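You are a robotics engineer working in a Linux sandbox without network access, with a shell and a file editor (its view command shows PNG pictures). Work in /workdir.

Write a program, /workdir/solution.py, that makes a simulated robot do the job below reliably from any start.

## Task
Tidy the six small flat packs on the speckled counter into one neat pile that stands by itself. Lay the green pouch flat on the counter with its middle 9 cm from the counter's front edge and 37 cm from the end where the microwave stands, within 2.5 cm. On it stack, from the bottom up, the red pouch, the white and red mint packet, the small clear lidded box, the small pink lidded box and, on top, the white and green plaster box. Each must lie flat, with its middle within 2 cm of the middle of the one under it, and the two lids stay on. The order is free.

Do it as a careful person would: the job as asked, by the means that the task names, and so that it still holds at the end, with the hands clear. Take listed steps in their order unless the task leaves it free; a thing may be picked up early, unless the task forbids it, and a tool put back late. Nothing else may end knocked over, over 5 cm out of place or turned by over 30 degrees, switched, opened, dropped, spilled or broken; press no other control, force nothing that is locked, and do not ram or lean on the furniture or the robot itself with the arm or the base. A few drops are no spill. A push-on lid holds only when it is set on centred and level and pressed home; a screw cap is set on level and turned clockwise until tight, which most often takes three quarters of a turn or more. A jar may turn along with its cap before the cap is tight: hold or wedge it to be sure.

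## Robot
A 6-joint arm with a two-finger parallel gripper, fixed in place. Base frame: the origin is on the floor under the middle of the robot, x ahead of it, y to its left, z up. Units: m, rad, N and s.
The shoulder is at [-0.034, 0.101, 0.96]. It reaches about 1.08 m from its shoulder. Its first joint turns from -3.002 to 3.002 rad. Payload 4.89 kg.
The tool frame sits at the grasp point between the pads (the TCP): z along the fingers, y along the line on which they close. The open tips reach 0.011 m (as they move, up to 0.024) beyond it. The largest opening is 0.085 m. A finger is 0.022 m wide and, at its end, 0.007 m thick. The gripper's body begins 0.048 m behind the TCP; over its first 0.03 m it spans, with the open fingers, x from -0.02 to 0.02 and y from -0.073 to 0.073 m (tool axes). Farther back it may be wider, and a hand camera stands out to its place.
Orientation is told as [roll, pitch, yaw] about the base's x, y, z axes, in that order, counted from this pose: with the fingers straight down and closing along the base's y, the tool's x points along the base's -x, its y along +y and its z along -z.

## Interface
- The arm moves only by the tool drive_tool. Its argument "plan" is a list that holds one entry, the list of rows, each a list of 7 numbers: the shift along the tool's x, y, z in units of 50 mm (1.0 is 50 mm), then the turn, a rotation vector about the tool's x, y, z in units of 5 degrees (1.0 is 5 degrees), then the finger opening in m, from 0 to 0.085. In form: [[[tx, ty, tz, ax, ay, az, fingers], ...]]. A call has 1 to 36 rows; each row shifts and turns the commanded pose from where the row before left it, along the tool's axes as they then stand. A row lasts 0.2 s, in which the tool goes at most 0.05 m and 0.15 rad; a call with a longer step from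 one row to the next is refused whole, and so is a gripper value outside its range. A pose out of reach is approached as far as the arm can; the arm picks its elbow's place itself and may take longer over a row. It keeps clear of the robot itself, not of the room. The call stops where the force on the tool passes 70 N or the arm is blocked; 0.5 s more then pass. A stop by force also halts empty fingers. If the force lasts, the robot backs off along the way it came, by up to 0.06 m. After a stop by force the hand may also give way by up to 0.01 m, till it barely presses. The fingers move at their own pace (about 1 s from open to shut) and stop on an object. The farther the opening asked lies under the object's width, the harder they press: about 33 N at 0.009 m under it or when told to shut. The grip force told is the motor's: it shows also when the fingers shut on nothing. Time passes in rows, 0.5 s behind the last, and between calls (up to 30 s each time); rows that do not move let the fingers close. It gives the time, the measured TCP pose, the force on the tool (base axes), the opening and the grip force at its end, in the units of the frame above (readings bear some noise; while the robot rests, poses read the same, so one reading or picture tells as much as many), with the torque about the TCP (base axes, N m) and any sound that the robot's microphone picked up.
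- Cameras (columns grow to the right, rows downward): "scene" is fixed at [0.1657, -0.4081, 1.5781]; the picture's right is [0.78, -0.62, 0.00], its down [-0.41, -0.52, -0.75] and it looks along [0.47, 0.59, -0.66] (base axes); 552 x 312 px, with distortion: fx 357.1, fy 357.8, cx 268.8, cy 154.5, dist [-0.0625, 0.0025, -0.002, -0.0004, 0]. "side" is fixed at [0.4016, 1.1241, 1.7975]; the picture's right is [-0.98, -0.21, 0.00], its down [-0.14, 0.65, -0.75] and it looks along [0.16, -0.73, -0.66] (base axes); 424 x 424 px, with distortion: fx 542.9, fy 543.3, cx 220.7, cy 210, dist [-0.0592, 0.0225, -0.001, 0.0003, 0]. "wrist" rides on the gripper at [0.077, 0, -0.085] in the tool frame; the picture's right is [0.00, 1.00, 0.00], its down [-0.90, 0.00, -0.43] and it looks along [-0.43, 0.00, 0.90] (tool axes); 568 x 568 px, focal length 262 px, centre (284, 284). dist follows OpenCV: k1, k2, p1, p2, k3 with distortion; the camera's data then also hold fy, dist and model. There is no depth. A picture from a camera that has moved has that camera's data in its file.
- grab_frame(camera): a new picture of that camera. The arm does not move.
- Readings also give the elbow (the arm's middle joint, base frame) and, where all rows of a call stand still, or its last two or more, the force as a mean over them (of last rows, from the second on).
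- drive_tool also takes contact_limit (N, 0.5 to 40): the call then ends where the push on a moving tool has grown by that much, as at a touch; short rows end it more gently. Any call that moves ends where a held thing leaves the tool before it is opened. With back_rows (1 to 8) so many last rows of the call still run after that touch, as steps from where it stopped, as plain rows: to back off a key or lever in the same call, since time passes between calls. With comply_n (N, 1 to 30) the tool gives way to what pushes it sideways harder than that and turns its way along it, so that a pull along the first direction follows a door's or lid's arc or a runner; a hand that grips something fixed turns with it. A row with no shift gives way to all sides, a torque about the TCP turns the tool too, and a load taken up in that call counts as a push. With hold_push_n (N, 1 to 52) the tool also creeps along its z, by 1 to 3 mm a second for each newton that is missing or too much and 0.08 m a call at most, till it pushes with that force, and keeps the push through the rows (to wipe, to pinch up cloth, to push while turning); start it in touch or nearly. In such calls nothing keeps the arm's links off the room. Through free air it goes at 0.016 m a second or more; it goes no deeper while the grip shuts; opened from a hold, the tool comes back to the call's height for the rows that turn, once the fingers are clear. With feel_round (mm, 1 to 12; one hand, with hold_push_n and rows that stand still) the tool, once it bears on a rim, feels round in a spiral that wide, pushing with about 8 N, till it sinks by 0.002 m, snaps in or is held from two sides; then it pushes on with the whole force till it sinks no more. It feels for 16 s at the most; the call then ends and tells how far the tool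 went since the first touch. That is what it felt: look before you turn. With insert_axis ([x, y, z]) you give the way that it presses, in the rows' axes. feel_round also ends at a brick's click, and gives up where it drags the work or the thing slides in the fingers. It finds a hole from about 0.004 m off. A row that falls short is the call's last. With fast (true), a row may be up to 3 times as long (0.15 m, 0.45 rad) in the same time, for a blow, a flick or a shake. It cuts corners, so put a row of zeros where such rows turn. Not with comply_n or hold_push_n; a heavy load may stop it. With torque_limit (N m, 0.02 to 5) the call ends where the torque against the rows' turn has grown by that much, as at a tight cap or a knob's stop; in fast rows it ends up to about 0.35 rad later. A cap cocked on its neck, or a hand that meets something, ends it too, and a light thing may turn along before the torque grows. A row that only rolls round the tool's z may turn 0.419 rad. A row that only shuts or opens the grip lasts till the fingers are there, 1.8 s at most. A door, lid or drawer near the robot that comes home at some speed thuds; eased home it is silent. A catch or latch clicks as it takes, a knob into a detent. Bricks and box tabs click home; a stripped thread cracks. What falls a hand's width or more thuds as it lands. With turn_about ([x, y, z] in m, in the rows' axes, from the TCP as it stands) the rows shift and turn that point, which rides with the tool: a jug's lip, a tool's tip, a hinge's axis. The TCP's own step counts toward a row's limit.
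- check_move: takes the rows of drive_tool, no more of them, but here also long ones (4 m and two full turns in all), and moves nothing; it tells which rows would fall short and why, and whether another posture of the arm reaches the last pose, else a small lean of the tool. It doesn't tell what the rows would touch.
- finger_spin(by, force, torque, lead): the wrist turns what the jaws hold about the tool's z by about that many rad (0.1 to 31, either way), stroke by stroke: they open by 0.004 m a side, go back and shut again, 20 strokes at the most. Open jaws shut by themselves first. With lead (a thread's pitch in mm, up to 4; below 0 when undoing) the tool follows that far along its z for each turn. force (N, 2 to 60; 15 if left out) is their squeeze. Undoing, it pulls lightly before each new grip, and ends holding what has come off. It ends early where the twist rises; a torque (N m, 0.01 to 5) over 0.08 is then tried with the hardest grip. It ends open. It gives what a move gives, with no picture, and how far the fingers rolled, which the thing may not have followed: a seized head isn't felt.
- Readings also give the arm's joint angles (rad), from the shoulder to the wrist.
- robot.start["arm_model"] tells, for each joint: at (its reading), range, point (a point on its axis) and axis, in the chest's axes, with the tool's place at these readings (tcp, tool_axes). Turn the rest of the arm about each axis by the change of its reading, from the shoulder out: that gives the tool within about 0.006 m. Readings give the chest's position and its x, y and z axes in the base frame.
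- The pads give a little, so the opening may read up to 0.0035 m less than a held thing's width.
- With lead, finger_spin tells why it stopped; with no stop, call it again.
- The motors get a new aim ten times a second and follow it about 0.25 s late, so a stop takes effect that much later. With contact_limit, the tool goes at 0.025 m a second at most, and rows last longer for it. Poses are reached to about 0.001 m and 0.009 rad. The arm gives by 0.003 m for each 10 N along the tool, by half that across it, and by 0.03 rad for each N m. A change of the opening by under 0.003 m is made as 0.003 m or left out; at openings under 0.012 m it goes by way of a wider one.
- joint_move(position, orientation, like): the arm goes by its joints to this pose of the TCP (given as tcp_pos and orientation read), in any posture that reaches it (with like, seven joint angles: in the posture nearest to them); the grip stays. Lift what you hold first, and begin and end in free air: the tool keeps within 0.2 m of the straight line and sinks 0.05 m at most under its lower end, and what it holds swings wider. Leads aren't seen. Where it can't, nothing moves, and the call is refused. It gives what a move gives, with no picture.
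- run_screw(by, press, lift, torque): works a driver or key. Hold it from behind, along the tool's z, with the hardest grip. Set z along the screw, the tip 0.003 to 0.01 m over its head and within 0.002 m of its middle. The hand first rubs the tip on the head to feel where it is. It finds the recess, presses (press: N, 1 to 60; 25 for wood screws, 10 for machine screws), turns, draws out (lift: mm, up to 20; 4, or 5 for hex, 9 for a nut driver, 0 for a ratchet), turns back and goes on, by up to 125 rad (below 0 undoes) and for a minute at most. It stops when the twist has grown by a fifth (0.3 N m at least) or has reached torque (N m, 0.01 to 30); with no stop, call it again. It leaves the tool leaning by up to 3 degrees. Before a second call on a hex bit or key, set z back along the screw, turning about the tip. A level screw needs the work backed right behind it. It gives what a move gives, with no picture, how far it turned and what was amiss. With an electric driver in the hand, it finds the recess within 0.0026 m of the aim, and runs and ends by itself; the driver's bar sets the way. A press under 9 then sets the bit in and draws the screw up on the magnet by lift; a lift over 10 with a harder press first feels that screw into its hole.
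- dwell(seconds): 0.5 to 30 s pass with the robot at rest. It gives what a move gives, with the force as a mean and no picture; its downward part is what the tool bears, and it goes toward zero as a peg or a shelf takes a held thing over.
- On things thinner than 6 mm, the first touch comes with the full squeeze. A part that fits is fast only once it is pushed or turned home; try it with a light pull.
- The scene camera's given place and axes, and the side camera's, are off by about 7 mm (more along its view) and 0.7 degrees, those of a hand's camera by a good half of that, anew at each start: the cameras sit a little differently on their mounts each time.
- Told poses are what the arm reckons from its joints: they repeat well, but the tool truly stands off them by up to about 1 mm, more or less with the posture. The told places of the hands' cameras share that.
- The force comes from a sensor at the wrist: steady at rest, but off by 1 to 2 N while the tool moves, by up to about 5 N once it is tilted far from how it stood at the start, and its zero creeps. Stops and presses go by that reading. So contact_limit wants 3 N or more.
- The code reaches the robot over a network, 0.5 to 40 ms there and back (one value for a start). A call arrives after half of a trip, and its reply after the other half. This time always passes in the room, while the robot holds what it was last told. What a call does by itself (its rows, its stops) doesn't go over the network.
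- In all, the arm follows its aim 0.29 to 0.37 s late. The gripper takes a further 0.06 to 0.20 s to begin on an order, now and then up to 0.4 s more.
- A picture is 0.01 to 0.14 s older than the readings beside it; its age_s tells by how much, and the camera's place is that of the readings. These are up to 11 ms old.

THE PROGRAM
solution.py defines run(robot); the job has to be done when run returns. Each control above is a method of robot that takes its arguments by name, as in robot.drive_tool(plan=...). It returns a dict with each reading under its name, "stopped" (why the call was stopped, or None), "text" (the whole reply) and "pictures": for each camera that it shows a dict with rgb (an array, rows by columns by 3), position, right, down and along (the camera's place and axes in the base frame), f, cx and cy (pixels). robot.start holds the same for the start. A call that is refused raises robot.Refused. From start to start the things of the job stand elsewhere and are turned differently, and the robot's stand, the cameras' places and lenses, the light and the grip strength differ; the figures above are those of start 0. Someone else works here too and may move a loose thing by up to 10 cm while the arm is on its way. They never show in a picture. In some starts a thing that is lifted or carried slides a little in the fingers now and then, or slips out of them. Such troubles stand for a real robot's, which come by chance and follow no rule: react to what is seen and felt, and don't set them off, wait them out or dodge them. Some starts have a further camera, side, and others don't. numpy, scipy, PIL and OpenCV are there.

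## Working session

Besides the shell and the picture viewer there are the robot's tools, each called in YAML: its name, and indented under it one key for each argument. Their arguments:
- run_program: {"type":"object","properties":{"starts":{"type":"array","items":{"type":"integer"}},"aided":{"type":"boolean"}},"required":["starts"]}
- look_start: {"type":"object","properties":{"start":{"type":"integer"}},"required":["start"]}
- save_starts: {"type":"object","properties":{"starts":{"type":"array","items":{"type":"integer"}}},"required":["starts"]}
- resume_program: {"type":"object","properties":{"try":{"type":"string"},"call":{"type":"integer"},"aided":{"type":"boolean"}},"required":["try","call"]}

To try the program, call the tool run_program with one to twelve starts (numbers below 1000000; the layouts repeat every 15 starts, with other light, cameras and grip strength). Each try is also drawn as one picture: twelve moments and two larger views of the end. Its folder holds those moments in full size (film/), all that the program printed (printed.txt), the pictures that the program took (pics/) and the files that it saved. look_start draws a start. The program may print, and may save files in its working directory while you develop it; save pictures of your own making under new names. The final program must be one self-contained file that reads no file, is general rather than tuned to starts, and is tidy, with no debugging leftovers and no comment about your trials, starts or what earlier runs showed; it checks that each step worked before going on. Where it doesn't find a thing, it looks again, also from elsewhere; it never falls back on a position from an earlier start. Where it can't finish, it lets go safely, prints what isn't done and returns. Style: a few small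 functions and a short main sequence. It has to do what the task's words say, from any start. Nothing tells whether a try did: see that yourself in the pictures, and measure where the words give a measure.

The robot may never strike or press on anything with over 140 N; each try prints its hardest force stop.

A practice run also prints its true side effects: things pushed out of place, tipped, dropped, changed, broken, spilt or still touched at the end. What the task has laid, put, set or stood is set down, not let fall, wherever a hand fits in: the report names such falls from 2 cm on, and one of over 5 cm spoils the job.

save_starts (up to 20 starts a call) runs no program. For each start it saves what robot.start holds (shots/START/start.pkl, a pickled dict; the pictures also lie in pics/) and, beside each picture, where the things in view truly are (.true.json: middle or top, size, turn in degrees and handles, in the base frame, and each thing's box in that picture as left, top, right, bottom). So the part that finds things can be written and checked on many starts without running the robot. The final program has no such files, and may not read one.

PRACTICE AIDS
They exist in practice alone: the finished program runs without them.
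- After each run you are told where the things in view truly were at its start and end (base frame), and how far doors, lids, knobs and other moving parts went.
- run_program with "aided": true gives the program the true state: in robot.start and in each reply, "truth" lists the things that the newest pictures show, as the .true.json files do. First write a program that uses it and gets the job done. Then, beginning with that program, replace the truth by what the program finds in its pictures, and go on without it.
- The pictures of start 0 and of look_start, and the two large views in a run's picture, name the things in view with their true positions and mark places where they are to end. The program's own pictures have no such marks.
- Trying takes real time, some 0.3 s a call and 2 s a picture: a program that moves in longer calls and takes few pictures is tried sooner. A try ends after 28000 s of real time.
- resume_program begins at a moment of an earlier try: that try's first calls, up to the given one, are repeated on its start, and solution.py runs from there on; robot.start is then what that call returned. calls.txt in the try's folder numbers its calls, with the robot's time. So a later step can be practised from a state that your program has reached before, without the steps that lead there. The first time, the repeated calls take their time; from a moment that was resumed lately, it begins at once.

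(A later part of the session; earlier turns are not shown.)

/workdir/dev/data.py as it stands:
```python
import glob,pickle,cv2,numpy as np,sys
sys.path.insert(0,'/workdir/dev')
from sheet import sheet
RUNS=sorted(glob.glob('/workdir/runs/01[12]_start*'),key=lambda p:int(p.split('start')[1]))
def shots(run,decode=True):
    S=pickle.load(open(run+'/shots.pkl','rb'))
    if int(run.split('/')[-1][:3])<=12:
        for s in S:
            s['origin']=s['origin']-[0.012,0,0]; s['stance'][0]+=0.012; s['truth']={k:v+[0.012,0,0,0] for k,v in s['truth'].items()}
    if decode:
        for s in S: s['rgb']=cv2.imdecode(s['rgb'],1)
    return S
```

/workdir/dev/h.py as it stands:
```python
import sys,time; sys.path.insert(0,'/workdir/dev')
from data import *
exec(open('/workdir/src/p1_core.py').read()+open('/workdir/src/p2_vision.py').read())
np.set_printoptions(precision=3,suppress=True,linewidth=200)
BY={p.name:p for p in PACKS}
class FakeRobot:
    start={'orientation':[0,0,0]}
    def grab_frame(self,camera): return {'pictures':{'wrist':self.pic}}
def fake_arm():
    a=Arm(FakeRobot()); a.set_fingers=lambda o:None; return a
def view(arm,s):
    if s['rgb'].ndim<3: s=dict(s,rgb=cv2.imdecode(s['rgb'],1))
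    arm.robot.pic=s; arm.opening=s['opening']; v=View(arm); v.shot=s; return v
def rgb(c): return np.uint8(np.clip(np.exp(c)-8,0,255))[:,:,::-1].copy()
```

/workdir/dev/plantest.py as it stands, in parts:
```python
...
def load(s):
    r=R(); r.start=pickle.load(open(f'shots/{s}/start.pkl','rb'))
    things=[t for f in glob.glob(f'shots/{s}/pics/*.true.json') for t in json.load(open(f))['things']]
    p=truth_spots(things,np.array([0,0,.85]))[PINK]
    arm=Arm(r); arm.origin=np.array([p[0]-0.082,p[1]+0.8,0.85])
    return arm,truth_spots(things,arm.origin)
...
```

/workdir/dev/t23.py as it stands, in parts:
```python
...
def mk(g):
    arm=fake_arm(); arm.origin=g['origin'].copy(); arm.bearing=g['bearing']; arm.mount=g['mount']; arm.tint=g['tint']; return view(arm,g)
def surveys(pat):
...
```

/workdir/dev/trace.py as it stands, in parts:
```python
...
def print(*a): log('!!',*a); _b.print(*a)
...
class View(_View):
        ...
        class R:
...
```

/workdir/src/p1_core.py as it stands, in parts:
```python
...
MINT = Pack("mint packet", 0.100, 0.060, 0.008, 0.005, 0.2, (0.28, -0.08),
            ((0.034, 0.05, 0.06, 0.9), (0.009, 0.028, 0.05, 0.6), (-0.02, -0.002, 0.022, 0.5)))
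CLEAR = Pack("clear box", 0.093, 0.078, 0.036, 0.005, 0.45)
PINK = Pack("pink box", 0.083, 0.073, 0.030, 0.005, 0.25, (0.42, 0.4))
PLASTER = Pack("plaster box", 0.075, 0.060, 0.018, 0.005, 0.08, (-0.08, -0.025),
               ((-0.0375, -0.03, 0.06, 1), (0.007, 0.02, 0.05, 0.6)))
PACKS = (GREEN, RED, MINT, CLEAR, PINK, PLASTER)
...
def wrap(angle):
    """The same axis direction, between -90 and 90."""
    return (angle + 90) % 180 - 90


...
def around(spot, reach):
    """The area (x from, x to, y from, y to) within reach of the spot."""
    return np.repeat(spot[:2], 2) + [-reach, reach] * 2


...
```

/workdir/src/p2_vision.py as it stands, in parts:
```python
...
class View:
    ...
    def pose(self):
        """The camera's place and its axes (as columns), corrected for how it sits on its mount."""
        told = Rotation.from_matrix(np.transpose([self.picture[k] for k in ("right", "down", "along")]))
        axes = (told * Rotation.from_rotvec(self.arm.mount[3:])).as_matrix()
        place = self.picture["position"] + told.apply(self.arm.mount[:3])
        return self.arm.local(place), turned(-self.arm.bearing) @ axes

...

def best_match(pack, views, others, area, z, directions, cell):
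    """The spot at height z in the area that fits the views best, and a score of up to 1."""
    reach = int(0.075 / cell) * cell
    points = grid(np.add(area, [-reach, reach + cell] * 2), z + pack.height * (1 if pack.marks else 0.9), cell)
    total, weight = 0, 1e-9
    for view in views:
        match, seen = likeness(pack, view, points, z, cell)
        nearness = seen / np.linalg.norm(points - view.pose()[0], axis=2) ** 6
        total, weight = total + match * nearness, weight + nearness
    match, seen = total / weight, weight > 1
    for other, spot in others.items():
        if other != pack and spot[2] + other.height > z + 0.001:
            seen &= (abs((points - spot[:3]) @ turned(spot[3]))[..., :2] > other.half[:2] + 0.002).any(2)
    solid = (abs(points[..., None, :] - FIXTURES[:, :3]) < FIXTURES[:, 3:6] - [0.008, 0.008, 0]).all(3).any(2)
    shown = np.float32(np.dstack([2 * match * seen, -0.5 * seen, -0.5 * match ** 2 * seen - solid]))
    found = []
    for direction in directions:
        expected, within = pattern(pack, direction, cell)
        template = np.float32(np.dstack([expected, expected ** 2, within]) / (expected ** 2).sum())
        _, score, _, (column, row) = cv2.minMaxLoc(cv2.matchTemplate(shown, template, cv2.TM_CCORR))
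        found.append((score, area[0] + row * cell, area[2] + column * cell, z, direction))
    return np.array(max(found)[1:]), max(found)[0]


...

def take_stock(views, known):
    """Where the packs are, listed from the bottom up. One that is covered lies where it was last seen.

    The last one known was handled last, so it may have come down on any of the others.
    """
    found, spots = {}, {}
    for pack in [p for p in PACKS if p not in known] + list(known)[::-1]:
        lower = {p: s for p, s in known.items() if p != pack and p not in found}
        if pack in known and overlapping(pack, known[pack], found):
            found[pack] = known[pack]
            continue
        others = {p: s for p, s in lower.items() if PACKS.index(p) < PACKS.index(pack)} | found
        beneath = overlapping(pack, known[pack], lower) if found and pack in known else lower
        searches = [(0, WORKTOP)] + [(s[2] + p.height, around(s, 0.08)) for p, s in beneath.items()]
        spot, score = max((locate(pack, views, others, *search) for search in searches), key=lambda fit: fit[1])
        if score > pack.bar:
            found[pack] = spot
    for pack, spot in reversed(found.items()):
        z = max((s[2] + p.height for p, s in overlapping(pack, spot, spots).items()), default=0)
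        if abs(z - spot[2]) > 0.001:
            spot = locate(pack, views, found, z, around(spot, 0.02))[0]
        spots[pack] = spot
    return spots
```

run_program:
  starts: [246,261,251,220,238,277,272,258]
  aided: true

```text
start 246: the program ran to its end; ended at 792 s after 438 calls; force stops 0; side effects: none; picture: runs/025_start246/film.png
truly, at the start (base frame, m): kelp pouch middle [0.634, 0.545, 0.853], turned -180.0 degrees; kitchen counter top [0.638, -0.6, 0.85], turned -90.0 degrees; chilli pouch middle [0.647, 0.361, 0.853], turned -180.0 degrees; mint packet middle [0.622, 0.122, 0.854], turned 90.0 degrees; food box middle [0.62, -0.07, 0.864], turned -180.0 degrees; food box middle [0.62, -0.2, 0.861], turned -180.0 degrees; food box lid middle [0.62, -0.07, 0.882], turned -180.0 degrees; plaster box middle [0.779, -0.116, 0.859], turned 62.0 degrees; food box lid middle [0.62, -0.2, 0.876], turned -180.0 degrees; microwave time dial middle [0.721, 0.142, 1.007], turned to -0.0 degrees (shut 0.0, open 330.0); microwave start button middle [0.73, 0.12, 0.899], slid to -0.0 (shut 0.0, open 0.002); microwave stop button middle [0.73, 0.164, 0.899], slid to -0.0 (shut 0.0, open 0.002); microwave door middle [0.746, 0.386, 1.001], turned to 0.0 degrees (shut 0.0, open 100.0); air fryer temperature dial middle [0.816, -0.095, 1.08], turned to 0.0 degrees (shut 0.0, open 270.0)
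truly, at the end (base frame, m): kelp pouch middle [0.628, 0.232, 0.853], turned -90.0 degrees; kitchen counter top [0.638, -0.6, 0.85], turned -90.0 degrees; chilli pouch middle [0.632, 0.231, 0.86], turned -90.0 degrees; mint packet middle [0.628, 0.231, 0.868], turned 89.0 degrees; food box middle [0.628, 0.231, 0.886], turned 179.0 degrees; food box middle [0.63, 0.232, 0.919], turned -180.0 degrees; food box lid middle [0.628, 0.231, 0.904], turned 179.0 degrees; plaster box middle [0.629, 0.231, 0.947], turned 89.0 degrees; food box lid middle [0.63, 0.232, 0.934], turned -180.0 degrees; microwave time dial middle [0.721, 0.142, 1.007], turned to -0.0 degrees (shut 0.0, open 330.0); microwave stop button middle [0.73, 0.164, 0.899], slid to -0.0 (shut 0.0, open 0.002); microwave door middle [0.746, 0.386, 1.001], turned to 0.0 degrees (shut 0.0, open 100.0); microwave start button middle [0.73, 0.12, 0.899], slid to -0.0 (shut 0.0, open 0.002); counter second drawer middle [0.745, 0.15, 0.724], slid to 0.0 (shut 0.0, open 0.37); microwave turntable middle [0.926, 0.378, 0.898], turned to 0.0 degrees (shut 0.0, open 90.0); air fryer temperature dial middle [0.816, -0.095, 1.08], turned to 0.0 degrees (shut 0.0, open 270.0)
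truly, parts that move: microwave time dial turns from 0 (shut) to 330 (open) degrees: -0 at the start, -0 to -0 on the way, -0 at the end; microwave start button slides from 0 (shut) to 2 (open) mm: -0 at the start, -0 to -0 on the way, -0 at the end; microwave stop button slides from 0 (shut) to 2 (open) mm: -0 at the start, -0 to -0 on the way, -0 at the end; microwave door turns from 0 (shut) to 100 (open) degrees: 0 at the start, 0 to 0 on the way, 0 at the end; air fryer temperature dial turns from 0 (shut) to 270 (open) degrees: 0 at the start, 0 to 0 on the way, 0 at the end; air fryer timer dial turns from 0 (shut) to 270 (open) degrees: 0 at the start, 0 to 0 on the way, 0 at the end; air fryer basket slides from 0 (shut) to 195 (open) mm: 0 at the start, 0 to 0 on the way, 0 at the end; microwave turntable turns from 0 (shut) to 90 (open) degrees: 0 at the start, 0 to 0 on the way, 0 at the end
Looking again: the mint packet slipped out of the fingers
The pile is complete.

start 261: the program ran to its end; ended at 662 s after 387 calls; force stops 0; side effects: none; picture: runs/025_start261/film.png
truly, at the start (base frame, m): kelp pouch middle [0.634, 0.545, 0.853], turned 180.0 degrees; kitchen counter top [0.638, -0.6, 0.85], turned -90.0 degrees; chilli pouch middle [0.647, 0.361, 0.853], turned 180.0 degrees; mint packet middle [0.622, 0.122, 0.854], turned 90.0 degrees; food box middle [0.62, -0.07, 0.864], turned 180.0 degrees; food box middle [0.62, -0.2, 0.861], turned 180.0 degrees; food box lid middle [0.62, -0.07, 0.882], turned 180.0 degrees; plaster box middle [0.779, -0.116, 0.859], turned 62.0 degrees; food box lid middle [0.62, -0.2, 0.876], turned 180.0 degrees; microwave time dial middle [0.721, 0.141, 1.007], turned to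 -0.0 degrees (shut 0.0, open 330.0); air fryer temperature dial middle [0.816, -0.095, 1.08], turned to 0.0 degrees (shut 0.0, open 270.0); microwave start button middle [0.73, 0.119, 0.899], slid to -0.0 (shut 0.0, open 0.002); microwave stop button middle [0.73, 0.163, 0.899], slid to -0.0 (shut 0.0, open 0.002); air fryer timer dial middle [0.816, -0.185, 1.08], turned to 0.0 degrees (shut 0.0, open 270.0); air fryer basket middle [0.885, -0.14, 0.938], slid to 0.0 (shut 0.0, open 0.195); microwave door middle [0.746, 0.386, 1.001], turned to 0.0 degrees (shut 0.0, open 100.0)
truly, at the end (base frame, m): kelp pouch middle [0.629, 0.232, 0.853], turned -90.0 degrees; chilli pouch middle [0.631, 0.232, 0.86], turned -90.0 degrees; mint packet middle [0.629, 0.232, 0.868], turned 89.0 degrees; food box middle [0.628, 0.232, 0.886], turned -179.0 degrees; food box middle [0.628, 0.232, 0.919], turned 180.0 degrees; food box lid middle [0.628, 0.232, 0.904], turned -179.0 degrees; plaster box middle [0.629, 0.232, 0.947], turned 89.0 degrees; food box lid middle [0.628, 0.232, 0.934], turned 180.0 degrees; air fryer temperature dial middle [0.816, -0.095, 1.08], turned to 0.0 degrees (shut 0.0, open 270.0); microwave time dial middle [0.721, 0.141, 1.007], turned to -0.0 degrees (shut 0.0, open 330.0); microwave start button middle [0.73, 0.119, 0.899], slid to -0.0 (shut 0.0, open 0.002); air fryer timer dial middle [0.816, -0.185, 1.08], turned to 0.0 degrees (shut 0.0, open 270.0); microwave stop button middle [0.73, 0.163, 0.899], slid to -0.0 (shut 0.0, open 0.002); air fryer basket middle [0.885, -0.14, 0.938], slid to 0.0 (shut 0.0, open 0.195); counter third drawer middle [0.745, -0.15, 0.724], slid to 0.0 (shut 0.0, open 0.37); toaster middle [0.74, -0.385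, 0.945], turned -90.0 degrees
truly, parts that move: microwave time dial turns from 0 (shut) to 330 (open) degrees: -0 at the start, -0 to -0 on the way, -0 at the end; air fryer temperature dial turns from 0 (shut) to 270 (open) degrees: 0 at the start, 0 to 0 on the way, 0 at the end; microwave start button slides from 0 (shut) to 2 (open) mm: -0 at the start, -0 to -0 on the way, -0 at the end; microwave stop button slides from 0 (shut) to 2 (open) mm: -0 at the start, -0 to -0 on the way, -0 at the end; air fryer timer dial turns from 0 (shut) to 270 (open) degrees: 0 at the start, 0 to 0 on the way, 0 at the end; air fryer basket slides from 0 (shut) to 195 (open) mm: 0 at the start, 0 to 0 on the way, 0 at the end; microwave door turns from 0 (shut) to 100 (open) degrees: 0 at the start, 0 to 0 on the way, 0 at the end; toaster lever slides from 0 (shut) to 76 (open) mm: -0 at the start, -0 to -0 on the way, -0 at the end
The pile is complete.

start 251: the program ran to its end; ended at 801 s after 454 calls; force stops 0; side effects: none; picture: runs/025_start251/film.png
truly, at the start (base frame, m): kelp pouch middle [0.662, 0.553, 0.853], turned -180.0 degrees; kitchen counter top [0.688, -0.6, 0.85], turned -90.0 degrees; chilli pouch middle [0.646, 0.417, 0.853], turned -180.0 degrees; mint packet middle [0.645, 0.099, 0.854], turned 90.0 degrees; food box middle [0.67, -0.07, 0.864], turned -180.0 degrees; food box middle [0.67, -0.2, 0.861], turned -180.0 degrees; food box lid middle [0.67, -0.07, 0.882], turned -180.0 degrees; plaster box middle [0.805, 0.024, 0.859], turned -74.0 degrees; food box lid middle [0.67, -0.2, 0.876], turned -180.0 degrees; air fryer temperature dial middle [0.866, -0.095, 1.08], turned to 0.0 degrees (shut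 0.0, open 270.0); air fryer timer dial middle [0.866, -0.185, 1.08], turned to 0.0 degrees (shut 0.0, open 270.0); microwave time dial middle [0.771, 0.142, 1.007], turned to -0.0 degrees (shut 0.0, open 330.0); toaster cancel button middle [0.653, -0.355, 0.888], slid to -0.0 (shut 0.0, open 0.002); microwave start button middle [0.78, 0.12, 0.899], slid to -0.0 (shut 0.0, open 0.002); toaster lever middle [0.759, -0.385, 0.976], slid to -0.0 (shut 0.0, open 0.076); microwave stop button middle [0.78, 0.164, 0.899], slid to -0.0 (shut 0.0, open 0.002)
truly, at the end (base frame, m): kelp pouch middle [0.677, 0.231, 0.853], turned -90.0 degrees; kitchen counter top [0.688, -0.6, 0.85], turned -90.0 degrees; chilli pouch middle [0.68, 0.231, 0.86], turned -90.0 degrees; mint packet middle [0.679, 0.231, 0.868], turned 89.0 degrees; food box middle [0.677, 0.231, 0.886], turned -179.0 degrees; food box middle [0.677, 0.231, 0.919], turned 180.0 degrees; food box lid middle [0.677, 0.231, 0.904], turned -179.0 degrees; plaster box middle [0.678, 0.232, 0.947], turned -90.0 degrees; food box lid middle [0.677, 0.231, 0.934], turned 180.0 degrees; air fryer temperature dial middle [0.866, -0.095, 1.08], turned to 0.0 degrees (shut 0.0, open 270.0); microwave time dial middle [0.771, 0.142, 1.007], turned to -0.0 degrees (shut 0.0, open 330.0); microwave start button middle [0.78, 0.12, 0.899], slid to -0.0 (shut 0.0, open 0.002); air fryer timer dial middle [0.866, -0.185, 1.08], turned to 0.0 degrees (shut 0.0, open 270.0); microwave stop button middle [0.78, 0.164, 0.899], slid to -0.0 (shut 0.0, open 0.002); air fryer basket middle [0.936, -0.14, 0.938], slid to 0.0 (shut 0.0, open 0.195); counter third drawer middle [0.795, -0.15, 0.724], slid to 0.0 (shut 0.0, open 0.37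)
truly, parts that move: air fryer temperature dial turns from 0 (shut) to 270 (open) degrees: 0 at the start, 0 to 0 on the way, 0 at the end; air fryer timer dial turns from 0 (shut) to 270 (open) degrees: 0 at the start, 0 to 0 on the way, 0 at the end; microwave time dial turns from 0 (shut) to 330 (open) degrees: -0 at the start, -0 to -0 on the way, -0 at the end; toaster cancel button slides from 0 (shut) to 2 (open) mm: -0 at the start, -0 to -0 on the way, -0 at the end; microwave start button slides from 0 (shut) to 2 (open) mm: -0 at the start, -0 to -0 on the way, -0 at the end; toaster lever slides from 0 (shut) to 76 (open) mm: -0 at the start, -0 to -0 on the way, -0 at the end; microwave stop button slides from 0 (shut) to 2 (open) mm: -0 at the start, -0 to -0 on the way, -0 at the end; air fryer basket slides from 0 (shut) to 195 (open) mm: 0 at the start, 0 to 0 on the way, 0 at the end
Looking again: a move ended early (stopped in row 7: the held thing left the tool; the commanded pose is now the measured one)
Looking again: the pink box is no longer where it was
Looking again: the pink box is no longer where it was
The pile is complete.

start 220: the program ran to its end; ended at 891 s after 484 calls; force stops 0; side effects: none; picture: runs/025_start220/film.png
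truly, at the start (base frame, m): kelp pouch middle [0.48, 0.72, 0.853], turned -180.0 degrees; kitchen counter top [0.488, -0.4, 0.85], turned -90.0 degrees; chilli pouch middle [0.515, 0.59, 0.853], turned -180.0 degrees; mint packet middle [0.498, 0.253, 0.854], turned 90.0 degrees; food box middle [0.47, 0.13, 0.864], turned -180.0 degrees; food box middle [0.47, 0.0, 0.861], turned -180.0 degrees; food box lid middle [0.47, 0.13, 0.882], turned -180.0 degrees; plaster box middle [0.65, 0.237, 0.859], turned -28.0 degrees; food box lid middle [0.47, 0.0, 0.876], turned -180.0 degrees; air fryer timer dial middle [0.666, 0.015, 1.08], turned to 0.0 degrees (shut 0.0, open 270.0); air fryer temperature dial middle [0.666, 0.105, 1.08], turned to 0.0 degrees (shut 0.0, open 270.0); toaster lever middle [0.559, -0.185, 0.976], slid to -0.0 (shut 0.0, open 0.076); toaster middle [0.59, -0.185, 0.945], turned -90.0 degrees; air fryer basket middle [0.735, 0.06, 0.938], slid to 0.0 (shut 0.0, open 0.195); toaster cancel button middle [0.453, -0.155, 0.888], slid to -0.0 (shut 0.0, open 0.002); toaster browning dial middle [0.45, -0.215, 0.888], turned to 100.0 degrees (shut 0.0, open 250.0)
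truly, at the end (base frame, m): kelp pouch middle [0.479, 0.43, 0.853], turned 90.0 degrees; kitchen counter top [0.488, -0.4, 0.85], turned -90.0 degrees; chilli pouch middle [0.479, 0.43, 0.86], turned -90.0 degrees; mint packet middle [0.479, 0.43, 0.868], turned 91.0 degrees; food box middle [0.479, 0.431, 0.886], turned 180.0 degrees; food box middle [0.479, 0.431, 0.919], turned 180.0 degrees; food box lid middle [0.479, 0.431, 0.904], turned 180.0 degrees; plaster box middle [0.477, 0.431, 0.947], turned -90.0 degrees; food box lid middle [0.479, 0.431, 0.934], turned 180.0 degrees; microwave door middle [0.596, 0.586, 1.001], turned to 0.0 degrees (shut 0.0, open 100.0); counter first drawer middle [0.595, 0.65, 0.724], slid to 0.0 (shut 0.0, open 0.37); microwave turntable middle [0.776, 0.578, 0.898], turned to 0.0 degrees (shut 0.0, open 90.0); microwave time dial middle [0.571, 0.342, 1.007], turned to -0.0 degrees (shut 0.0, open 330.0); kimchi fridge dial middle [0.361, 0.95, 0.74], turned to 0.0 degrees (shut 0.0, open 90.0); microwave stop button middle [0.58, 0.364, 0.899], slid to -0.0 (shut 0.0, open 0.002); microwave start button middle [0.58, 0.32, 0.899], slid to -0.0 (shut 0.0, open 0.002)
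truly, parts that move: air fryer timer dial turns from 0 (shut) to 270 (open) degrees: 0 at the start, 0 to 0 on the way, 0 at the end; air fryer temperature dial turns from 0 (shut) to 270 (open) degrees: 0 at the start, 0 to 0 on the way, 0 at the end; toaster lever slides from 0 (shut) to 76 (open) mm: -0 at the start, -0 to -0 on the way, -0 at the end; air fryer basket slides from 0 (shut) to 195 (open) mm: 0 at the start, 0 to 0 on the way, 0 at the end; toaster cancel button slides from 0 (shut) to 2 (open) mm: -0 at the start, -0 to -0 on the way, -0 at the end; toaster browning dial turns from 0 (shut) to 250 (open) degrees: 100 at the start, 100 to 100 on the way, 100 at the end; microwave time dial turns from 0 (shut) to 330 (open) degrees: -0 at the start, -0 to -0 on the way, -0 at the end; microwave start button slides from 0 (shut) to 2 (open) mm: -0 at the start, -0 to -0 on the way, -0 at the end
Looking again: the red pouch is no longer where it was
The pile is complete.

start 238: the program ran to its end; ended at 751 s after 430 calls; force stops 0; side effects: none; picture: runs/025_start238/film.png
truly, at the start (base frame, m): kelp pouch middle [0.697, 0.475, 0.853], turned 180.0 degrees; kitchen counter top [0.688, -0.65, 0.85], turned -90.0 degrees; chilli pouch middle [0.679, 0.342, 0.853], turned 180.0 degrees; mint packet middle [0.636, 0.018, 0.854], turned 90.0 degrees; food box middle [0.67, -0.12, 0.864], turned 180.0 degrees; food box middle [0.67, -0.25, 0.861], turned 180.0 degrees; food box lid middle [0.67, -0.12, 0.882], turned 180.0 degrees; plaster box middle [0.829, -0.021, 0.859], turned 180.0 degrees; food box lid middle [0.67, -0.25, 0.876], turned 180.0 degrees; microwave door middle [0.796, 0.336, 1.001], turned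 to 0.0 degrees (shut 0.0, open 100.0)
truly, at the end (base frame, m): kelp pouch middle [0.679, 0.178, 0.853], turned -90.0 degrees; kitchen counter top [0.688, -0.65, 0.85], turned -90.0 degrees; chilli pouch middle [0.679, 0.179, 0.86], turned -90.0 degrees; mint packet middle [0.678, 0.183, 0.868], turned 89.0 degrees; food box middle [0.677, 0.179, 0.886], turned -179.0 degrees; food box middle [0.679, 0.179, 0.919], turned 180.0 degrees; food box lid middle [0.677, 0.179, 0.904], turned -179.0 degrees; plaster box middle [0.679, 0.179, 0.947], turned 90.0 degrees; food box lid middle [0.679, 0.179, 0.934], turned 180.0 degrees; microwave door middle [0.796, 0.336, 1.001], turned to 0.0 degrees (shut 0.0, open 100.0); counter first drawer middle [0.795, 0.4, 0.724], slid to 0.0 (shut 0.0, open 0.37); microwave turntable middle [0.977, 0.327, 0.898], turned to 0.0 degrees (shut 0.0, open 90.0); microwave time dial middle [0.771, 0.091, 1.007], turned to -0.0 degrees (shut 0.0, open 330.0); kimchi fridge dial middle [0.562, 0.7, 0.74], turned to 0.0 degrees (shut 0.0, open 90.0); microwave stop button middle [0.78, 0.113, 0.899], slid to -0.0 (shut 0.0, open 0.002); microwave start button middle [0.78, 0.069, 0.899], slid to -0.0 (shut 0.0, open 0.002)
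truly, parts that move: microwave door turns from 0 (shut) to 100 (open) degrees: 0 at the start, 0 to 0 on the way, 0 at the end; microwave time dial turns from 0 (shut) to 330 (open) degrees: -0 at the start, -0 to -0 on the way, -0 at the end; microwave stop button slides from 0 (shut) to 2 (open) mm: -0 at the start, -0 to -0 on the way, -0 at the end; microwave turntable turns from 0 (shut) to 90 (open) degrees: 0 at the start, 0 to 0 on the way, 0 at the end; counter first drawer slides from 0 (shut) to 370 (open) mm: 0 at the start, 0 to 0 on the way, 0 at the end; microwave start button slides from 0 (shut) to 2 (open) mm: -0 at the start, -0 to -0 on the way, -0 at the end; kimchi fridge dial turns from 0 (shut) to 90 (open) degrees: 0 at the start, 0 to 0 on the way, 0 at the end; counter second drawer slides from 0 (shut) to 370 (open) mm: 0 at the start, 0 to 0 on the way, 0 at the end
Looking again: there is nothing to set the mint packet on
Looking again: a move ended early (stopped in row 15: the held thing left the tool; the commanded pose is now the measured one)
The pile is complete.

start 277: the program ran to its end; ended at 838 s after 480 calls; force stops 0; side effects: none; picture: runs/025_start277/film.png
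truly, at the start (base frame, m): kelp pouch middle [0.727, 0.545, 0.853], turned 180.0 degrees; chilli pouch middle [0.714, 0.351, 0.853], turned 180.0 degrees; mint packet middle [0.625, 0.069, 0.854], turned 90.0 degrees; food box middle [0.67, -0.07, 0.864], turned 180.0 degrees; food box middle [0.67, -0.2, 0.861], turned 180.0 degrees; food box lid middle [0.67, -0.07, 0.882], turned 180.0 degrees; plaster box middle [0.808, -0.122, 0.859], turned -107.0 degrees; food box lid middle [0.67, -0.2, 0.876], turned 180.0 degrees; microwave time dial middle [0.771, 0.141, 1.007], turned to -0.0 degrees (shut 0.0, open 330.0); microwave stop button middle [0.78, 0.163, 0.899], slid to -0.0 (shut 0.0, open 0.002); microwave start button middle [0.78, 0.119, 0.899], slid to -0.0 (shut 0.0, open 0.002); microwave door middle [0.796, 0.386, 1.001], turned to 0.0 degrees (shut 0.0, open 100.0)
truly, at the end (base frame, m): kelp pouch middle [0.68, 0.231, 0.853], turned -90.0 degrees; chilli pouch middle [0.68, 0.23, 0.86], turned -90.0 degrees; mint packet middle [0.677, 0.23, 0.868], turned 89.0 degrees; food box middle [0.678, 0.229, 0.886], turned 179.0 degrees; food box middle [0.679, 0.23, 0.919], turned -180.0 degrees; food box lid middle [0.678, 0.229, 0.904], turned 179.0 degrees; plaster box middle [0.678, 0.23, 0.947], turned -90.0 degrees; food box lid middle [0.679, 0.23, 0.934], turned -180.0 degrees; air fryer temperature dial middle [0.866, -0.095, 1.08], turned to 0.0 degrees (shut 0.0, open 270.0); microwave time dial middle [0.771, 0.141, 1.007], turned to -0.0 degrees (shut 0.0, open 330.0); microwave start button middle [0.78, 0.119, 0.899], slid to -0.0 (shut 0.0, open 0.002); air fryer timer dial middle [0.866, -0.185, 1.08], turned to 0.0 degrees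 (shut 0.0, open 270.0); microwave stop button middle [0.78, 0.163, 0.899], slid to -0.0 (shut 0.0, open 0.002); air fryer basket middle [0.935, -0.14, 0.938], slid to 0.0 (shut 0.0, open 0.195); counter third drawer middle [0.795, -0.15, 0.724], slid to 0.0 (shut 0.0, open 0.37); toaster cancel button middle [0.653, -0.355, 0.888], slid to -0.0 (shut 0.0, open 0.002)
truly, parts that move: microwave time dial turns from 0 (shut) to 330 (open) degrees: -0 at the start, -0 to -0 on the way, -0 at the end; microwave stop button slides from 0 (shut) to 2 (open) mm: -0 at the start, -0 to -0 on the way, -0 at the end; microwave start button slides from 0 (shut) to 2 (open) mm: -0 at the start, -0 to -0 on the way, -0 at the end; microwave door turns from 0 (shut) to 100 (open) degrees: 0 at the start, 0 to 0 on the way, 0 at the end; air fryer temperature dial turns from 0 (shut) to 270 (open) degrees: 0 at the start, 0 to 0 on the way, 0 at the end; counter second drawer slides from 0 (shut) to 370 (open) mm: 0 at the start, 0 to 0 on the way, 0 at the end; air fryer timer dial turns from 0 (shut) to 270 (open) degrees: 0 at the start, 0 to 0 on the way, 0 at the end; microwave turntable turns from 0 (shut) to 90 (open) degrees: 0 at the start, 0 to 0 on the way, 0 at the end
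Looking again: there is no pack under the fingers
The pile is complete.

start 272: the program ran to its end; ended at 770 s after 429 calls; force stops 0; side effects: none; picture: runs/025_start272/film.png
truly, at the start (base frame, m): kelp pouch middle [0.596, 0.494, 0.853], turned 180.0 degrees; chilli pouch middle [0.602, 0.359, 0.853], turned 180.0 degrees; mint packet middle [0.642, 0.014, 0.854], turned 90.0 degrees; food box middle [0.62, -0.07, 0.864], turned 180.0 degrees; food box middle [0.62, -0.2, 0.861], turned 180.0 degrees; food box lid middle [0.62, -0.07, 0.882], turned 180.0 degrees; plaster box middle [0.671, 0.131, 0.859], turned 93.0 degrees; food box lid middle [0.62, -0.2, 0.876], turned 180.0 degrees; microwave door middle [0.746, 0.386, 1.001], turned to 0.0 degrees (shut 0.0, open 100.0); microwave time dial middle [0.721, 0.141, 1.007], turned to -0.0 degrees (shut 0.0, open 330.0); microwave stop button middle [0.73, 0.163, 0.899], slid to -0.0 (shut 0.0, open 0.002); microwave start button middle [0.73, 0.119, 0.899], slid to -0.0 (shut 0.0, open 0.002)
truly, at the end (base frame, m): kelp pouch middle [0.631, 0.23, 0.853], turned -90.0 degrees; chilli pouch middle [0.63, 0.232, 0.86], turned -90.0 degrees; mint packet middle [0.628, 0.23, 0.868], turned 91.0 degrees; food box middle [0.627, 0.23, 0.886], turned 180.0 degrees; food box middle [0.628, 0.229, 0.919], turned 180.0 degrees; food box lid middle [0.627, 0.23, 0.904], turned 180.0 degrees; plaster box middle [0.629, 0.23, 0.947], turned 89.0 degrees; food box lid middle [0.628, 0.229, 0.934], turned 180.0 degrees; microwave door middle [0.746, 0.386, 1.001], turned to 0.0 degrees (shut 0.0, open 100.0); counter first drawer middle [0.745, 0.45, 0.724], slid to 0.0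 (shut 0.0, open 0.37); microwave turntable middle [0.927, 0.377, 0.898], turned to 0.0 degrees (shut 0.0, open 90.0); microwave time dial middle [0.721, 0.141, 1.007], turned to -0.0 degrees (shut 0.0, open 330.0); microwave stop button middle [0.73, 0.163, 0.899], slid to -0.0 (shut 0.0, open 0.002); kimchi fridge dial middle [0.512, 0.75, 0.74], turned to 0.0 degrees (shut 0.0, open 90.0); microwave start button middle [0.73, 0.119, 0.899], slid to -0.0 (shut 0.0, open 0.002)
truly, parts that move: microwave door turns from 0 (shut) to 100 (open) degrees: 0 at the start, 0 to 0 on the way, 0 at the end; microwave time dial turns from 0 (shut) to 330 (open) degrees: -0 at the start, -0 to -0 on the way, -0 at the end; microwave stop button slides from 0 (shut) to 2 (open) mm: -0 at the start, -0 to -0 on the way, -0 at the end; microwave start button slides from 0 (shut) to 2 (open) mm: -0 at the start, -0 to -0 on the way, -0 at the end; microwave turntable turns from 0 (shut) to 90 (open) degrees: 0 at the start, 0 to 0 on the way, 0 at the end; counter first drawer slides from 0 (shut) to 370 (open) mm: 0 at the start, 0 to 0 on the way, 0 at the end; kimchi fridge dial turns from 0 (shut) to 90 (open) degrees: 0 at the start, 0 to 0 on the way, 0 at the end; counter second drawer slides from 0 (shut) to 370 (open) mm: 0 at the start, 0 to 0 on the way, 0 at the end
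Looking again: there is no pack under the fingers
The pile is complete.

start 258: the program ran to its end; ended at 815 s after 440 calls; force stops 0; side effects: none; picture: runs/025_start258/film.png
truly, at the start (base frame, m): kelp pouch middle [0.659, 0.459, 0.853], turned -180.0 degrees; kitchen counter top [0.638, -0.65, 0.85], turned -90.0 degrees; chilli pouch middle [0.636, 0.323, 0.853], turned -180.0 degrees; mint packet middle [0.597, -0.025, 0.854], turned 90.0 degrees; food box middle [0.62, -0.12, 0.864], turned -180.0 degrees; food box middle [0.62, -0.25, 0.861], turned -180.0 degrees; food box lid middle [0.62, -0.12, 0.882], turned -180.0 degrees; plaster box middle [0.742, -0.1, 0.859], turned 35.0 degrees; food box lid middle [0.62, -0.25, 0.876], turned -180.0 degrees; microwave time dial middle [0.721, 0.092, 1.007], turned to -0.0 degrees (shut 0.0, open 330.0); microwave start button middle [0.73, 0.07, 0.899], slid to -0.0 (shut 0.0, open 0.002); microwave stop button middle [0.73, 0.114, 0.899], slid to -0.0 (shut 0.0, open 0.002); microwave door middle [0.746, 0.336, 1.001], turned to 0.0 degrees (shut 0.0, open 100.0); air fryer temperature dial middle [0.816, -0.145, 1.08], turned to 0.0 degrees (shut 0.0, open 270.0); air fryer timer dial middle [0.816, -0.235, 1.08], turned to 0.0 degrees (shut 0.0, open 270.0)
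truly, at the end (base frame, m): kelp pouch middle [0.63, 0.181, 0.853], turned -90.0 degrees; chilli pouch middle [0.63, 0.182, 0.86], turned -90.0 degrees; mint packet middle [0.628, 0.181, 0.868], turned 89.0 degrees; food box middle [0.627, 0.181, 0.886], turned 180.0 degrees; food box middle [0.629, 0.181, 0.919], turned 180.0 degrees; food box lid middle [0.627, 0.181, 0.904], turned 180.0 degrees; plaster box middle [0.629, 0.181, 0.947], turned 89.0 degrees; food box lid middle [0.629, 0.181, 0.934], turned 180.0 degrees; air fryer temperature dial middle [0.816, -0.145, 1.08], turned to 0.0 degrees (shut 0.0, open 270.0); microwave time dial middle [0.721, 0.092, 1.007], turned to -0.0 degrees (shut 0.0, open 330.0); microwave start button middle [0.73, 0.07, 0.899], slid to -0.0 (shut 0.0, open 0.002); air fryer timer dial middle [0.816, -0.235, 1.08], turned to 0.0 degrees (shut 0.0, open 270.0); microwave stop button middle [0.73, 0.114, 0.899], slid to -0.0 (shut 0.0, open 0.002); air fryer basket middle [0.886, -0.19, 0.938], slid to 0.0 (shut 0.0, open 0.195); counter third drawer middle [0.745, -0.2, 0.724], slid to 0.0 (shut 0.0, open 0.37); toaster lever middle [0.709, -0.435, 0.976], slid to -0.0 (shut 0.0, open 0.076)
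truly, parts that move: microwave time dial turns from 0 (shut) to 330 (open) degrees: -0 at the start, -0 to -0 on the way, -0 at the end; microwave start button slides from 0 (shut) to 2 (open) mm: -0 at the start, -0 to -0 on the way, -0 at the end; microwave stop button slides from 0 (shut) to 2 (open) mm: -0 at the start, -0 to -0 on the way, -0 at the end; microwave door turns from 0 (shut) to 100 (open) degrees: 0 at the start, 0 to 0 on the way, 0 at the end; air fryer temperature dial turns from 0 (shut) to 270 (open) degrees: 0 at the start, 0 to 0 on the way, 0 at the end; air fryer timer dial turns from 0 (shut) to 270 (open) degrees: 0 at the start, 0 to 0 on the way, 0 at the end; air fryer basket slides from 0 (shut) to 195 (open) mm: 0 at the start, 0 to 0 on the way, 0 at the end; microwave turntable turns from 0 (shut) to 90 (open) degrees: 0 at the start, 0 to 0 on the way, 0 at the end
The pile is complete.
```

```bash
cd /workdir; for s in 251 238; do echo == $s; grep -v "stopped in row .*: the force" runs/025_start$s/log.txt | grep -B3 -A4 "!! Look" | cut -c1-150; done; for s in 246 220 277 272; do echo == $s;  grep -v "stopped in row .*: the force" runs/025_start$s/log.txt | grep -B2 -A2 "!! Look" | cut -c1-130; done; echo; grep -H BAD runs/025*/log.txt | cut -c10-170
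```

```text
== 251
 554.6 plan plaster box Carry [ 0.1847 -0.5869  0.0826 17.     25.    ] 0.08 0.06
 565.8 gripped 0.0597 12.9 [0.4, -0.9, -0.1]
 569.1    stopped stopped in row 7: the held thing left the tool; the commanded pose is  [ 0.0843 -0.5787  0.0398 17.     25.    ] [0.3, 0.6, 2.3]
 571.8 !! Looking again: a move ended early (stopped in row 7: the held thing left the tool; the commanded pose is now the measured one)
 585.2 stock 4 
          pink box     [ 0.091 -0.37   0.058  0.   ] [0.28, 0.25, 0.26, 0.27, 0.97] err 3 0 1 0 
          plaster box  [ 0.119 -0.575  0.    16.   ] [0.75, 0.0, 0.0, 0.0, 0.0, -0.22] err 0 0 1 1
 603.1 stock 7 
          pink box     [  0.078  -0.376   0.058 -78.   ] [0.17, 0.2, 0.23, 0.24, 0.89] err -10 -6 1 -78 BAD 
          plaster box  [ 0.119 -0.575  0.    16.   ] [0.83, 0.0, 0.0, 0.0, 0.0, -0.22] err 0 0 1 1
 603.1 plan pink box Carry [  0.0751  -0.3622   0.1469 -78.       5.    ] 0.085 0.073
 624.0 !! Looking again: the pink box is no longer where it was
 641.3 stock 4 
          pink box     [ 0.09  -0.37   0.058  0.   ] [0.28, 0.24, 0.26, 0.27, 0.97, -0.28] err 2 0 1 0
 658.1 stock 7 
          pink box     [  0.078  -0.376   0.058 -78.   ] [0.18, 0.2, 0.23, 0.24, 0.88, -0.27] err -10 -6 1 -78 BAD
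 687.2 stock 12 
          pink box     [  0.077  -0.376   0.058 -78.   ] [0.14, 0.16, 0.19, 0.21, 0.89, -0.29] err -11 -6 1 -78 BAD
 687.2 plan pink box Carry [  0.0741  -0.3622   0.1469 -78.       5.    ] 0.085 0.073
 714.3 !! Looking again: the pink box is no longer where it was
 731.8 stock 4 
          pink box     [ 0.091 -0.371  0.058  0.   ] [0.28, 0.24, 0.26, 0.27, 0.97, -0.28] err 3 -1 1 0
 731.8 plan plaster box Carry [ 0.1128 -0.5768  0.0806 16.      5.    ] 0.08 0.06
 742.7 closer [ 0.119 -0.575  0.    16.   ] [0.94, 0.94]  err 0 0 1 1
== 238
 302.9 gripped 0.0605 17.6 [0.2, 1.1, -0.3]
 314.8    stopped stopped in row 1: the held thing left the tool; the commanded pose is  [ 0.0894 -0.3704  0.0405 -0.      5.    ] [-1.2, 0.1, 2.9]
 314.8 set down False [ 0.7 -0.4  5. ] [-1.2, 0.1, 2.9] 0.0556
 317.5 !! Looking again: there is nothing to set the mint packet on
 334.7 stock 4 
          mint packet  [ 0.089 -0.366  0.014 -1.   ] [0.01, -0.42, -0.1, -0.09, 0.01, 0.96] err -0 0 0 0
 334.7 plan clear box Carry [ 0.075  -0.669   0.0933  0.      5.    ] 0.085 0.078
 348.0 closer [ 0.083 -0.669  0.    -1.   ] [0.6, 0.61]  err 2 0 0 -1
--
 586.4 plan plaster box Carry [ 0.2109 -0.5774  0.0806 89.      5.    ] 0.08 0.06
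 596.6 gripped 0.0591 11.3 [-0.1, -0.2, 0.1]
 605.0    stopped stopped in row 15: the held thing left the tool; the commanded pose is [ 0.089  -0.5709  0.0385 89.      5.    ] [-0.7, 1.5, 2.0]
 607.7 !! Looking again: a move ended early (stopped in row 15: the held thing left the tool; the commanded pose is now the measured one)
 621.4 stock 4 
          clear box    [ 0.087 -0.374  0.022  6.   ] None err -1 -4 0 5 BAD 
          pink box     [ 0.092 -0.371  0.058  0.   ] [0.29, 0.25, 0.28, 0.29, 0.97] err 2 -1 0 0 
          plaster box  [ 0.09  -0.573  0.     8.   ] [0.85, 0.0, 0.0, 0.0, 0.0, -0.25] err -0 -1 0 0
== 246
 296.6 plan mint packet Carry [ 0.0766 -0.4791  0.0806  1.      5.    ] 0.08 0.06
 307.2 gripped 0.0589 2.0 [0.9, -2.4, 7.5]
 312.1 !! Looking again: the mint packet slipped out of the fingers
 326.1 stock 4 
          red pouch    [ 0.092 -0.369  0.007  0.   ] [0.07, 0.93] err 0 1 0 -0 
== 220
 185.4 stock 4
 185.4 plan red pouch Slide [ 0.1018 -0.21    0.0792  0.     20.    ] 0.05499999999999999 [-0.03  0.    0.    0.    0.  ]
 200.5 !! Looking again: the red pouch is no longer where it was
 216.8 stock 4 
          red pouch    [  0.11  -0.14   0.   -90.  ] [0.97, -0.42, -0.2, -0.17, -0.14, -0.26] err -2 -1 1 0
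== 277
 274.4 closer [  0.123  -0.248   0.    -90.   ] [0.87, 0.87]  err -2 1 1 0
 274.4 plan red pouch Slide [ 0.1116 -0.248   0.0782  0.     10.    ] 0.05499999999999999 [-0.03  0.    0.    0.    0.  ]
 286.9 !! Looking again: there is no pack under the fingers
 304.5 stock 4 
          red pouch    [  0.101  -0.158   0.    -89.   ] [0.96, -0.39, -0.22, -0.1, 0.07, -0.26] err -1 1 1 0
== 272
 607.3 closer [ 0.132 -0.47   0.     4.   ] [0.69, 0.69]  err 0 -2 1 1
 607.3 plan plaster box Slide [ 0.1093 -0.4783  0.0928 20.     20.    ] 0.039999999999999994 [ 0.   -0.03  0.    0.    0.  ]
 622.6 !! Looking again: there is no pack under the fingers
 640.1 stock 4 
          pink box     [ 0.091 -0.371  0.058  0.   ] [0.28, 0.25, 0.26, 0.27, 0.97] err 2 -0 1 -0 

start238/log.txt:          clear box    [ 0.087 -0.374  0.022  6.   ] [0.37, 0.36, 0.28, 0.09, 0.09, 0.57] err -1 -4 0 5 BAD
start238/log.txt:          clear box    [ 0.087 -0.374  0.022  6.   ] None err -1 -4 0 5 BAD 
start238/log.txt:          clear box    [ 0.087 -0.374  0.022  6.   ] None err -1 -4 0 5 BAD 
start238/log.txt:          clear box    [ 0.087 -0.374  0.022  6.   ] None err -1 -4 0 5 BAD 
start238/log.txt:          clear box    [ 0.087 -0.374  0.022  6.   ] None err -1 -4 0 5 BAD 
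start238/log.txt:          clear box    [ 0.087 -0.374  0.022  6.   ] None err -1 -4 0 5 BAD 
start238/log.txt:          clear box    [ 0.087 -0.374  0.022  6.   ] None err -1 -4 0 5 BAD 
start238/log.txt:          clear box    [ 0.087 -0.374  0.022  6.   ] None err -1 -4 0 5 BAD 
start238/log.txt:          clear box    [ 0.087 -0.374  0.022  6.   ] None err -1 -4 0 5 BAD 
start238/log.txt:          clear box    [ 0.087 -0.374  0.022  6.   ] None err -1 -4 0 5 BAD 
start251/log.txt:          pink box     [  0.078  -0.376   0.058 -78.   ] [0.17, 0.2, 0.23, 0.24, 0.89] err -10 -6 1 -78 BAD 
start251/log.txt:          pink box     [  0.078  -0.376   0.058 -78.   ] [0.18, 0.2, 0.23, 0.24, 0.88, -0.27] err -10 -6 1 -78 BAD
start251/log.txt:          pink box     [  0.077  -0.376   0.058 -78.   ] [0.14, 0.16, 0.19, 0.21, 0.89, -0.29] err -11 -6 1 -78 BAD
```

```bash
cd /workdir/dev; cat > t31.py <<'E'
from t23 import *
import h
src=open('/workdir/src/p2_vision.py').read()
fn=src[src.index('def best_match'):src.index('def take_stock')]
CS=[]
for f in sorted(glob.glob('/workdir/runs/025_start*/shots.pkl')):
    S=pickle.load(open(f,'rb')); groups=[]
    for s in S:
        if s['tag'][0]=='survey':
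            if groups and groups[-1][0]['tag'] is s['tag']: groups[-1].append(s)
            else: groups.append([s])
    for i,g in enumerate(groups):
        known={BY[k]:v for k,v in g[0]['tag'][1].items()}; T={}
        for s in g: T.update({BY[k]:v for k,v in s['truth'].items()})
        last=list(known)[-1] if known else None
        P=[p for p in (MINT,CLEAR,PINK,PLASTER) if p in T and (i==0 or p==last)]
        if P: CS.append((f.split('/')[-2][9:],g,T,P))
def test(label,repl):
    f=fn
    for a,b in repl: assert a in f,a; f=f.replace(a,b)
    exec(f,h.__dict__); R={}
    for n,g,T,P in CS:
        V=[mk(s) for s in g]
        for p in P:
            t=T[p].copy(); t[2]=min([0,.007,.014,.022,.058,.088],key=lambda z:abs(z-t[2])); O={q:s for q,s in T.items() if PACKS.index(q)<PACKS.index(p) or t[2]==0}
            for vs in ([V[:4],V] if len(V)>4 else [V]):
                r,sc=h.best_match(p,vs,O,around(t,0.015),t[2],t[3]+np.add.outer([-3,0,3],[0,90,180] if p.marks else [0,90]).ravel(),0.0015)
                R.setdefault((p.name[:5],t[2]>0,len(vs)>4),[]).append([abs(r-t)[:2].max()*1000,abs(wrap(r[3]-t[3])),-sc])
    print(label,' '.join(f"{k[0]}{'^' if k[1] else '_'}{'+' if k[2] else ''}:{np.max(v,0)[0]:.0f}/{np.max(v,0)[1]:.0f}/{-np.max(v,0)[2]:.2f}" for k,v in sorted(R.items())),flush=True)
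old="nearness = seen / np.linalg.norm(points - view.pose()[0], axis=2) ** 6"
def w(k,m): return [(old,f"sight = points - view.pose()[0]; d=np.linalg.norm(sight,axis=2); nearness = seen * (sight[...,2]/d)**{k} / d**{m}"),("weight > 1","weight > 1e-3")]
if sys.argv[1]=='0': test('old',[]); test('4,6',w(4,6))
else: test('6,2',w(6,2)); test('8,4',w(8,4))
E
export OMP_NUM_THREADS=1; python t31.py 0 > /tmp/a0 & python t31.py 1 > /tmp/a1; wait; cat /tmp/a0 /tmp/a1
```

```text
old clear_:2/0/0.62 clear_+:2/0/0.50 clear^:2/0/0.61 clear^+:3/3/0.55 mint _:2/0/0.41 mint _+:2/0/0.44 mint ^:2/0/0.87 mint ^+:2/0/1.00 pink _:2/0/0.99 pink _+:2/0/0.97 pink ^:3/0/0.97 pink ^+:3/0/0.90 plast_:2/3/0.28 plast_+:2/0/0.30 plast^:2/3/0.79 plast^+:2/3/0.26
4,6 clear_:2/0/0.63 clear_+:2/0/0.52 clear^:2/0/0.64 clear^+:2/3/0.61 mint _:2/0/0.41 mint _+:2/0/0.44 mint ^:2/0/0.85 mint ^+:2/0/0.98 pink _:2/0/0.99 pink _+:2/0/0.98 pink ^:3/0/0.98 pink ^+:3/0/0.95 plast_:2/3/0.28 plast_+:2/0/0.32 plast^:2/3/0.79 plast^+:2/3/0.78
6,2 clear_:2/0/0.62 clear_+:2/0/0.57 clear^:2/0/0.64 clear^+:2/0/0.63 mint _:2/0/0.41 mint _+:2/0/0.44 mint ^:2/0/0.85 mint ^+:2/0/0.91 pink _:2/0/0.99 pink _+:2/0/0.99 pink ^:3/0/0.98 pink ^+:3/0/0.97 plast_:2/3/0.28 plast_+:2/0/0.32 plast^:2/3/0.79 plast^+:2/3/0.79
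8,4 clear_:2/0/0.63 clear_+:2/0/0.56 clear^:2/0/0.65 clear^+:2/0/0.64 mint _:2/0/0.41 mint _+:2/0/0.44 mint ^:2/0/0.85 mint ^+:2/0/0.91 pink _:2/0/0.99 pink _+:2/0/0.99 pink ^:3/0/0.98 pink ^+:3/0/0.98 plast_:2/3/0.28 plast_+:2/0/0.33 plast^:2/3/0.79 plast^+:2/3/0.79
```

```bash
cd /workdir; python - <<'E'
def sub(p,*pairs):
    s=open(p).read()
    for a,b in pairs:
        assert s.count(a)==1,a
        s=s.replace(a,b)
    open(p,'w').write(s)
sub('src/p2_vision.py',("""        nearness = seen / np.linalg.norm(points - view.pose()[0], axis=2) ** 6
        total, weight = total + match * nearness, weight + nearness
    match, seen = total / weight, weight > 1
""","""        sight = view.pose()[0] - points
        steepness = seen * (sight[..., 2] / np.linalg.norm(sight, axis=2)) ** 10
        total, weight = total + match * steepness, weight + steepness
    match, seen = total / weight, weight > 1e-6
"""))
E
cd dev; sed -i "s/^if sys.argv\[1\]=='0'.*/test('now',[])/; /^else: test('6,2'/d" t31.py; export OMP_NUM_THREADS=1; python t31.py > /tmp/a0 &
cat > t32.py <<'E'
from t23 import *
# whole take_stock on the surveys of a run, compared with truth (if any) or with what was expected
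import collections
for f in sys.argv[1:]:
    worst=collections.defaultdict(lambda:[0,9]); 
    for n,g,known in list(surveys(f'/workdir/runs/{f}/shots.pkl'))[:9]:
        T={}
        for s in g: T.update({BY[k]:v for k,v in s['truth'].items()})
        r=take_stock([mk(s) for s in g],known)
        for p in PACKS:
            ref=T.get(p,known.get(p))
            if p not in r: print(n,'missing',p.name)
            elif ref is not None and (abs(r[p]-ref)[:3].max()>0.0045 or abs(wrap(r[p][3]-ref[3]))>5): print(n,round(g[0]['t']),p.name,r[p],ref)
    print(f,'done',flush=True)
E
python t32.py 020_start105 020_start109 020_start110 020_start108 025_start238 > /tmp/a1; wait; cat /tmp/a0 /tmp/a1
```

```text
now clear_:2/0/0.63 clear_+:2/0/0.60 clear^:2/0/0.64 clear^+:2/0/0.64 mint _:2/0/0.41 mint _+:2/0/0.43 mint ^:2/0/0.85 mint ^+:2/0/0.86 pink _:2/0/0.99 pink _+:2/0/0.99 pink ^:3/0/0.98 pink ^+:3/0/0.98 plast_:2/3/0.28 plast_+:2/0/0.33 plast^:2/3/0.79 plast^+:2/3/0.79
020_start105 79 green pouch [  0.09   -0.089   0.    -90.   ] [  0.119  -0.088   0.    -90.   ]
020_start105 214 red pouch [ 0.089 -0.377  0.007  0.   ] [ 0.09  -0.37   0.007  0.   ]
020_start105 259 mint packet [ 0.078 -0.546  0.    -4.   ] [ 0.09  -0.37   0.014  0.   ]
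020_start105 419 clear box [ 0.085 -0.476  0.    -5.   ] [  0.097  -0.378   0.022 -88.   ]
020_start105 done
020_start109 329 clear box [ 0.086 -0.465  0.    -4.   ] [  0.098  -0.377   0.022 -88.   ]
020_start109 428 clear box [ 0.086 -0.466  0.    -4.   ] [  0.098  -0.377   0.022 -89.   ]
020_start109 done
020_start110 338 clear box [ 0.087 -0.466  0.    -4.   ] [  0.098  -0.377   0.022 -89.   ]
020_start110 435 clear box [ 0.084 -0.467  0.    -4.   ] [ 0.098 -0.379  0.022 89.   ]
020_start110 done
020_start108 88 green pouch [  0.088  -0.091   0.    -90.   ] [  0.118  -0.091   0.    -90.   ]
020_start108 269 mint packet [ 0.058 -0.544  0.    -1.   ] [ 0.058 -0.575  0.     1.   ]
020_start108 433 clear box [ 0.084 -0.464  0.    -4.   ] [  0.098  -0.376   0.022 -89.   ]
020_start108 done
025_start238 done
```

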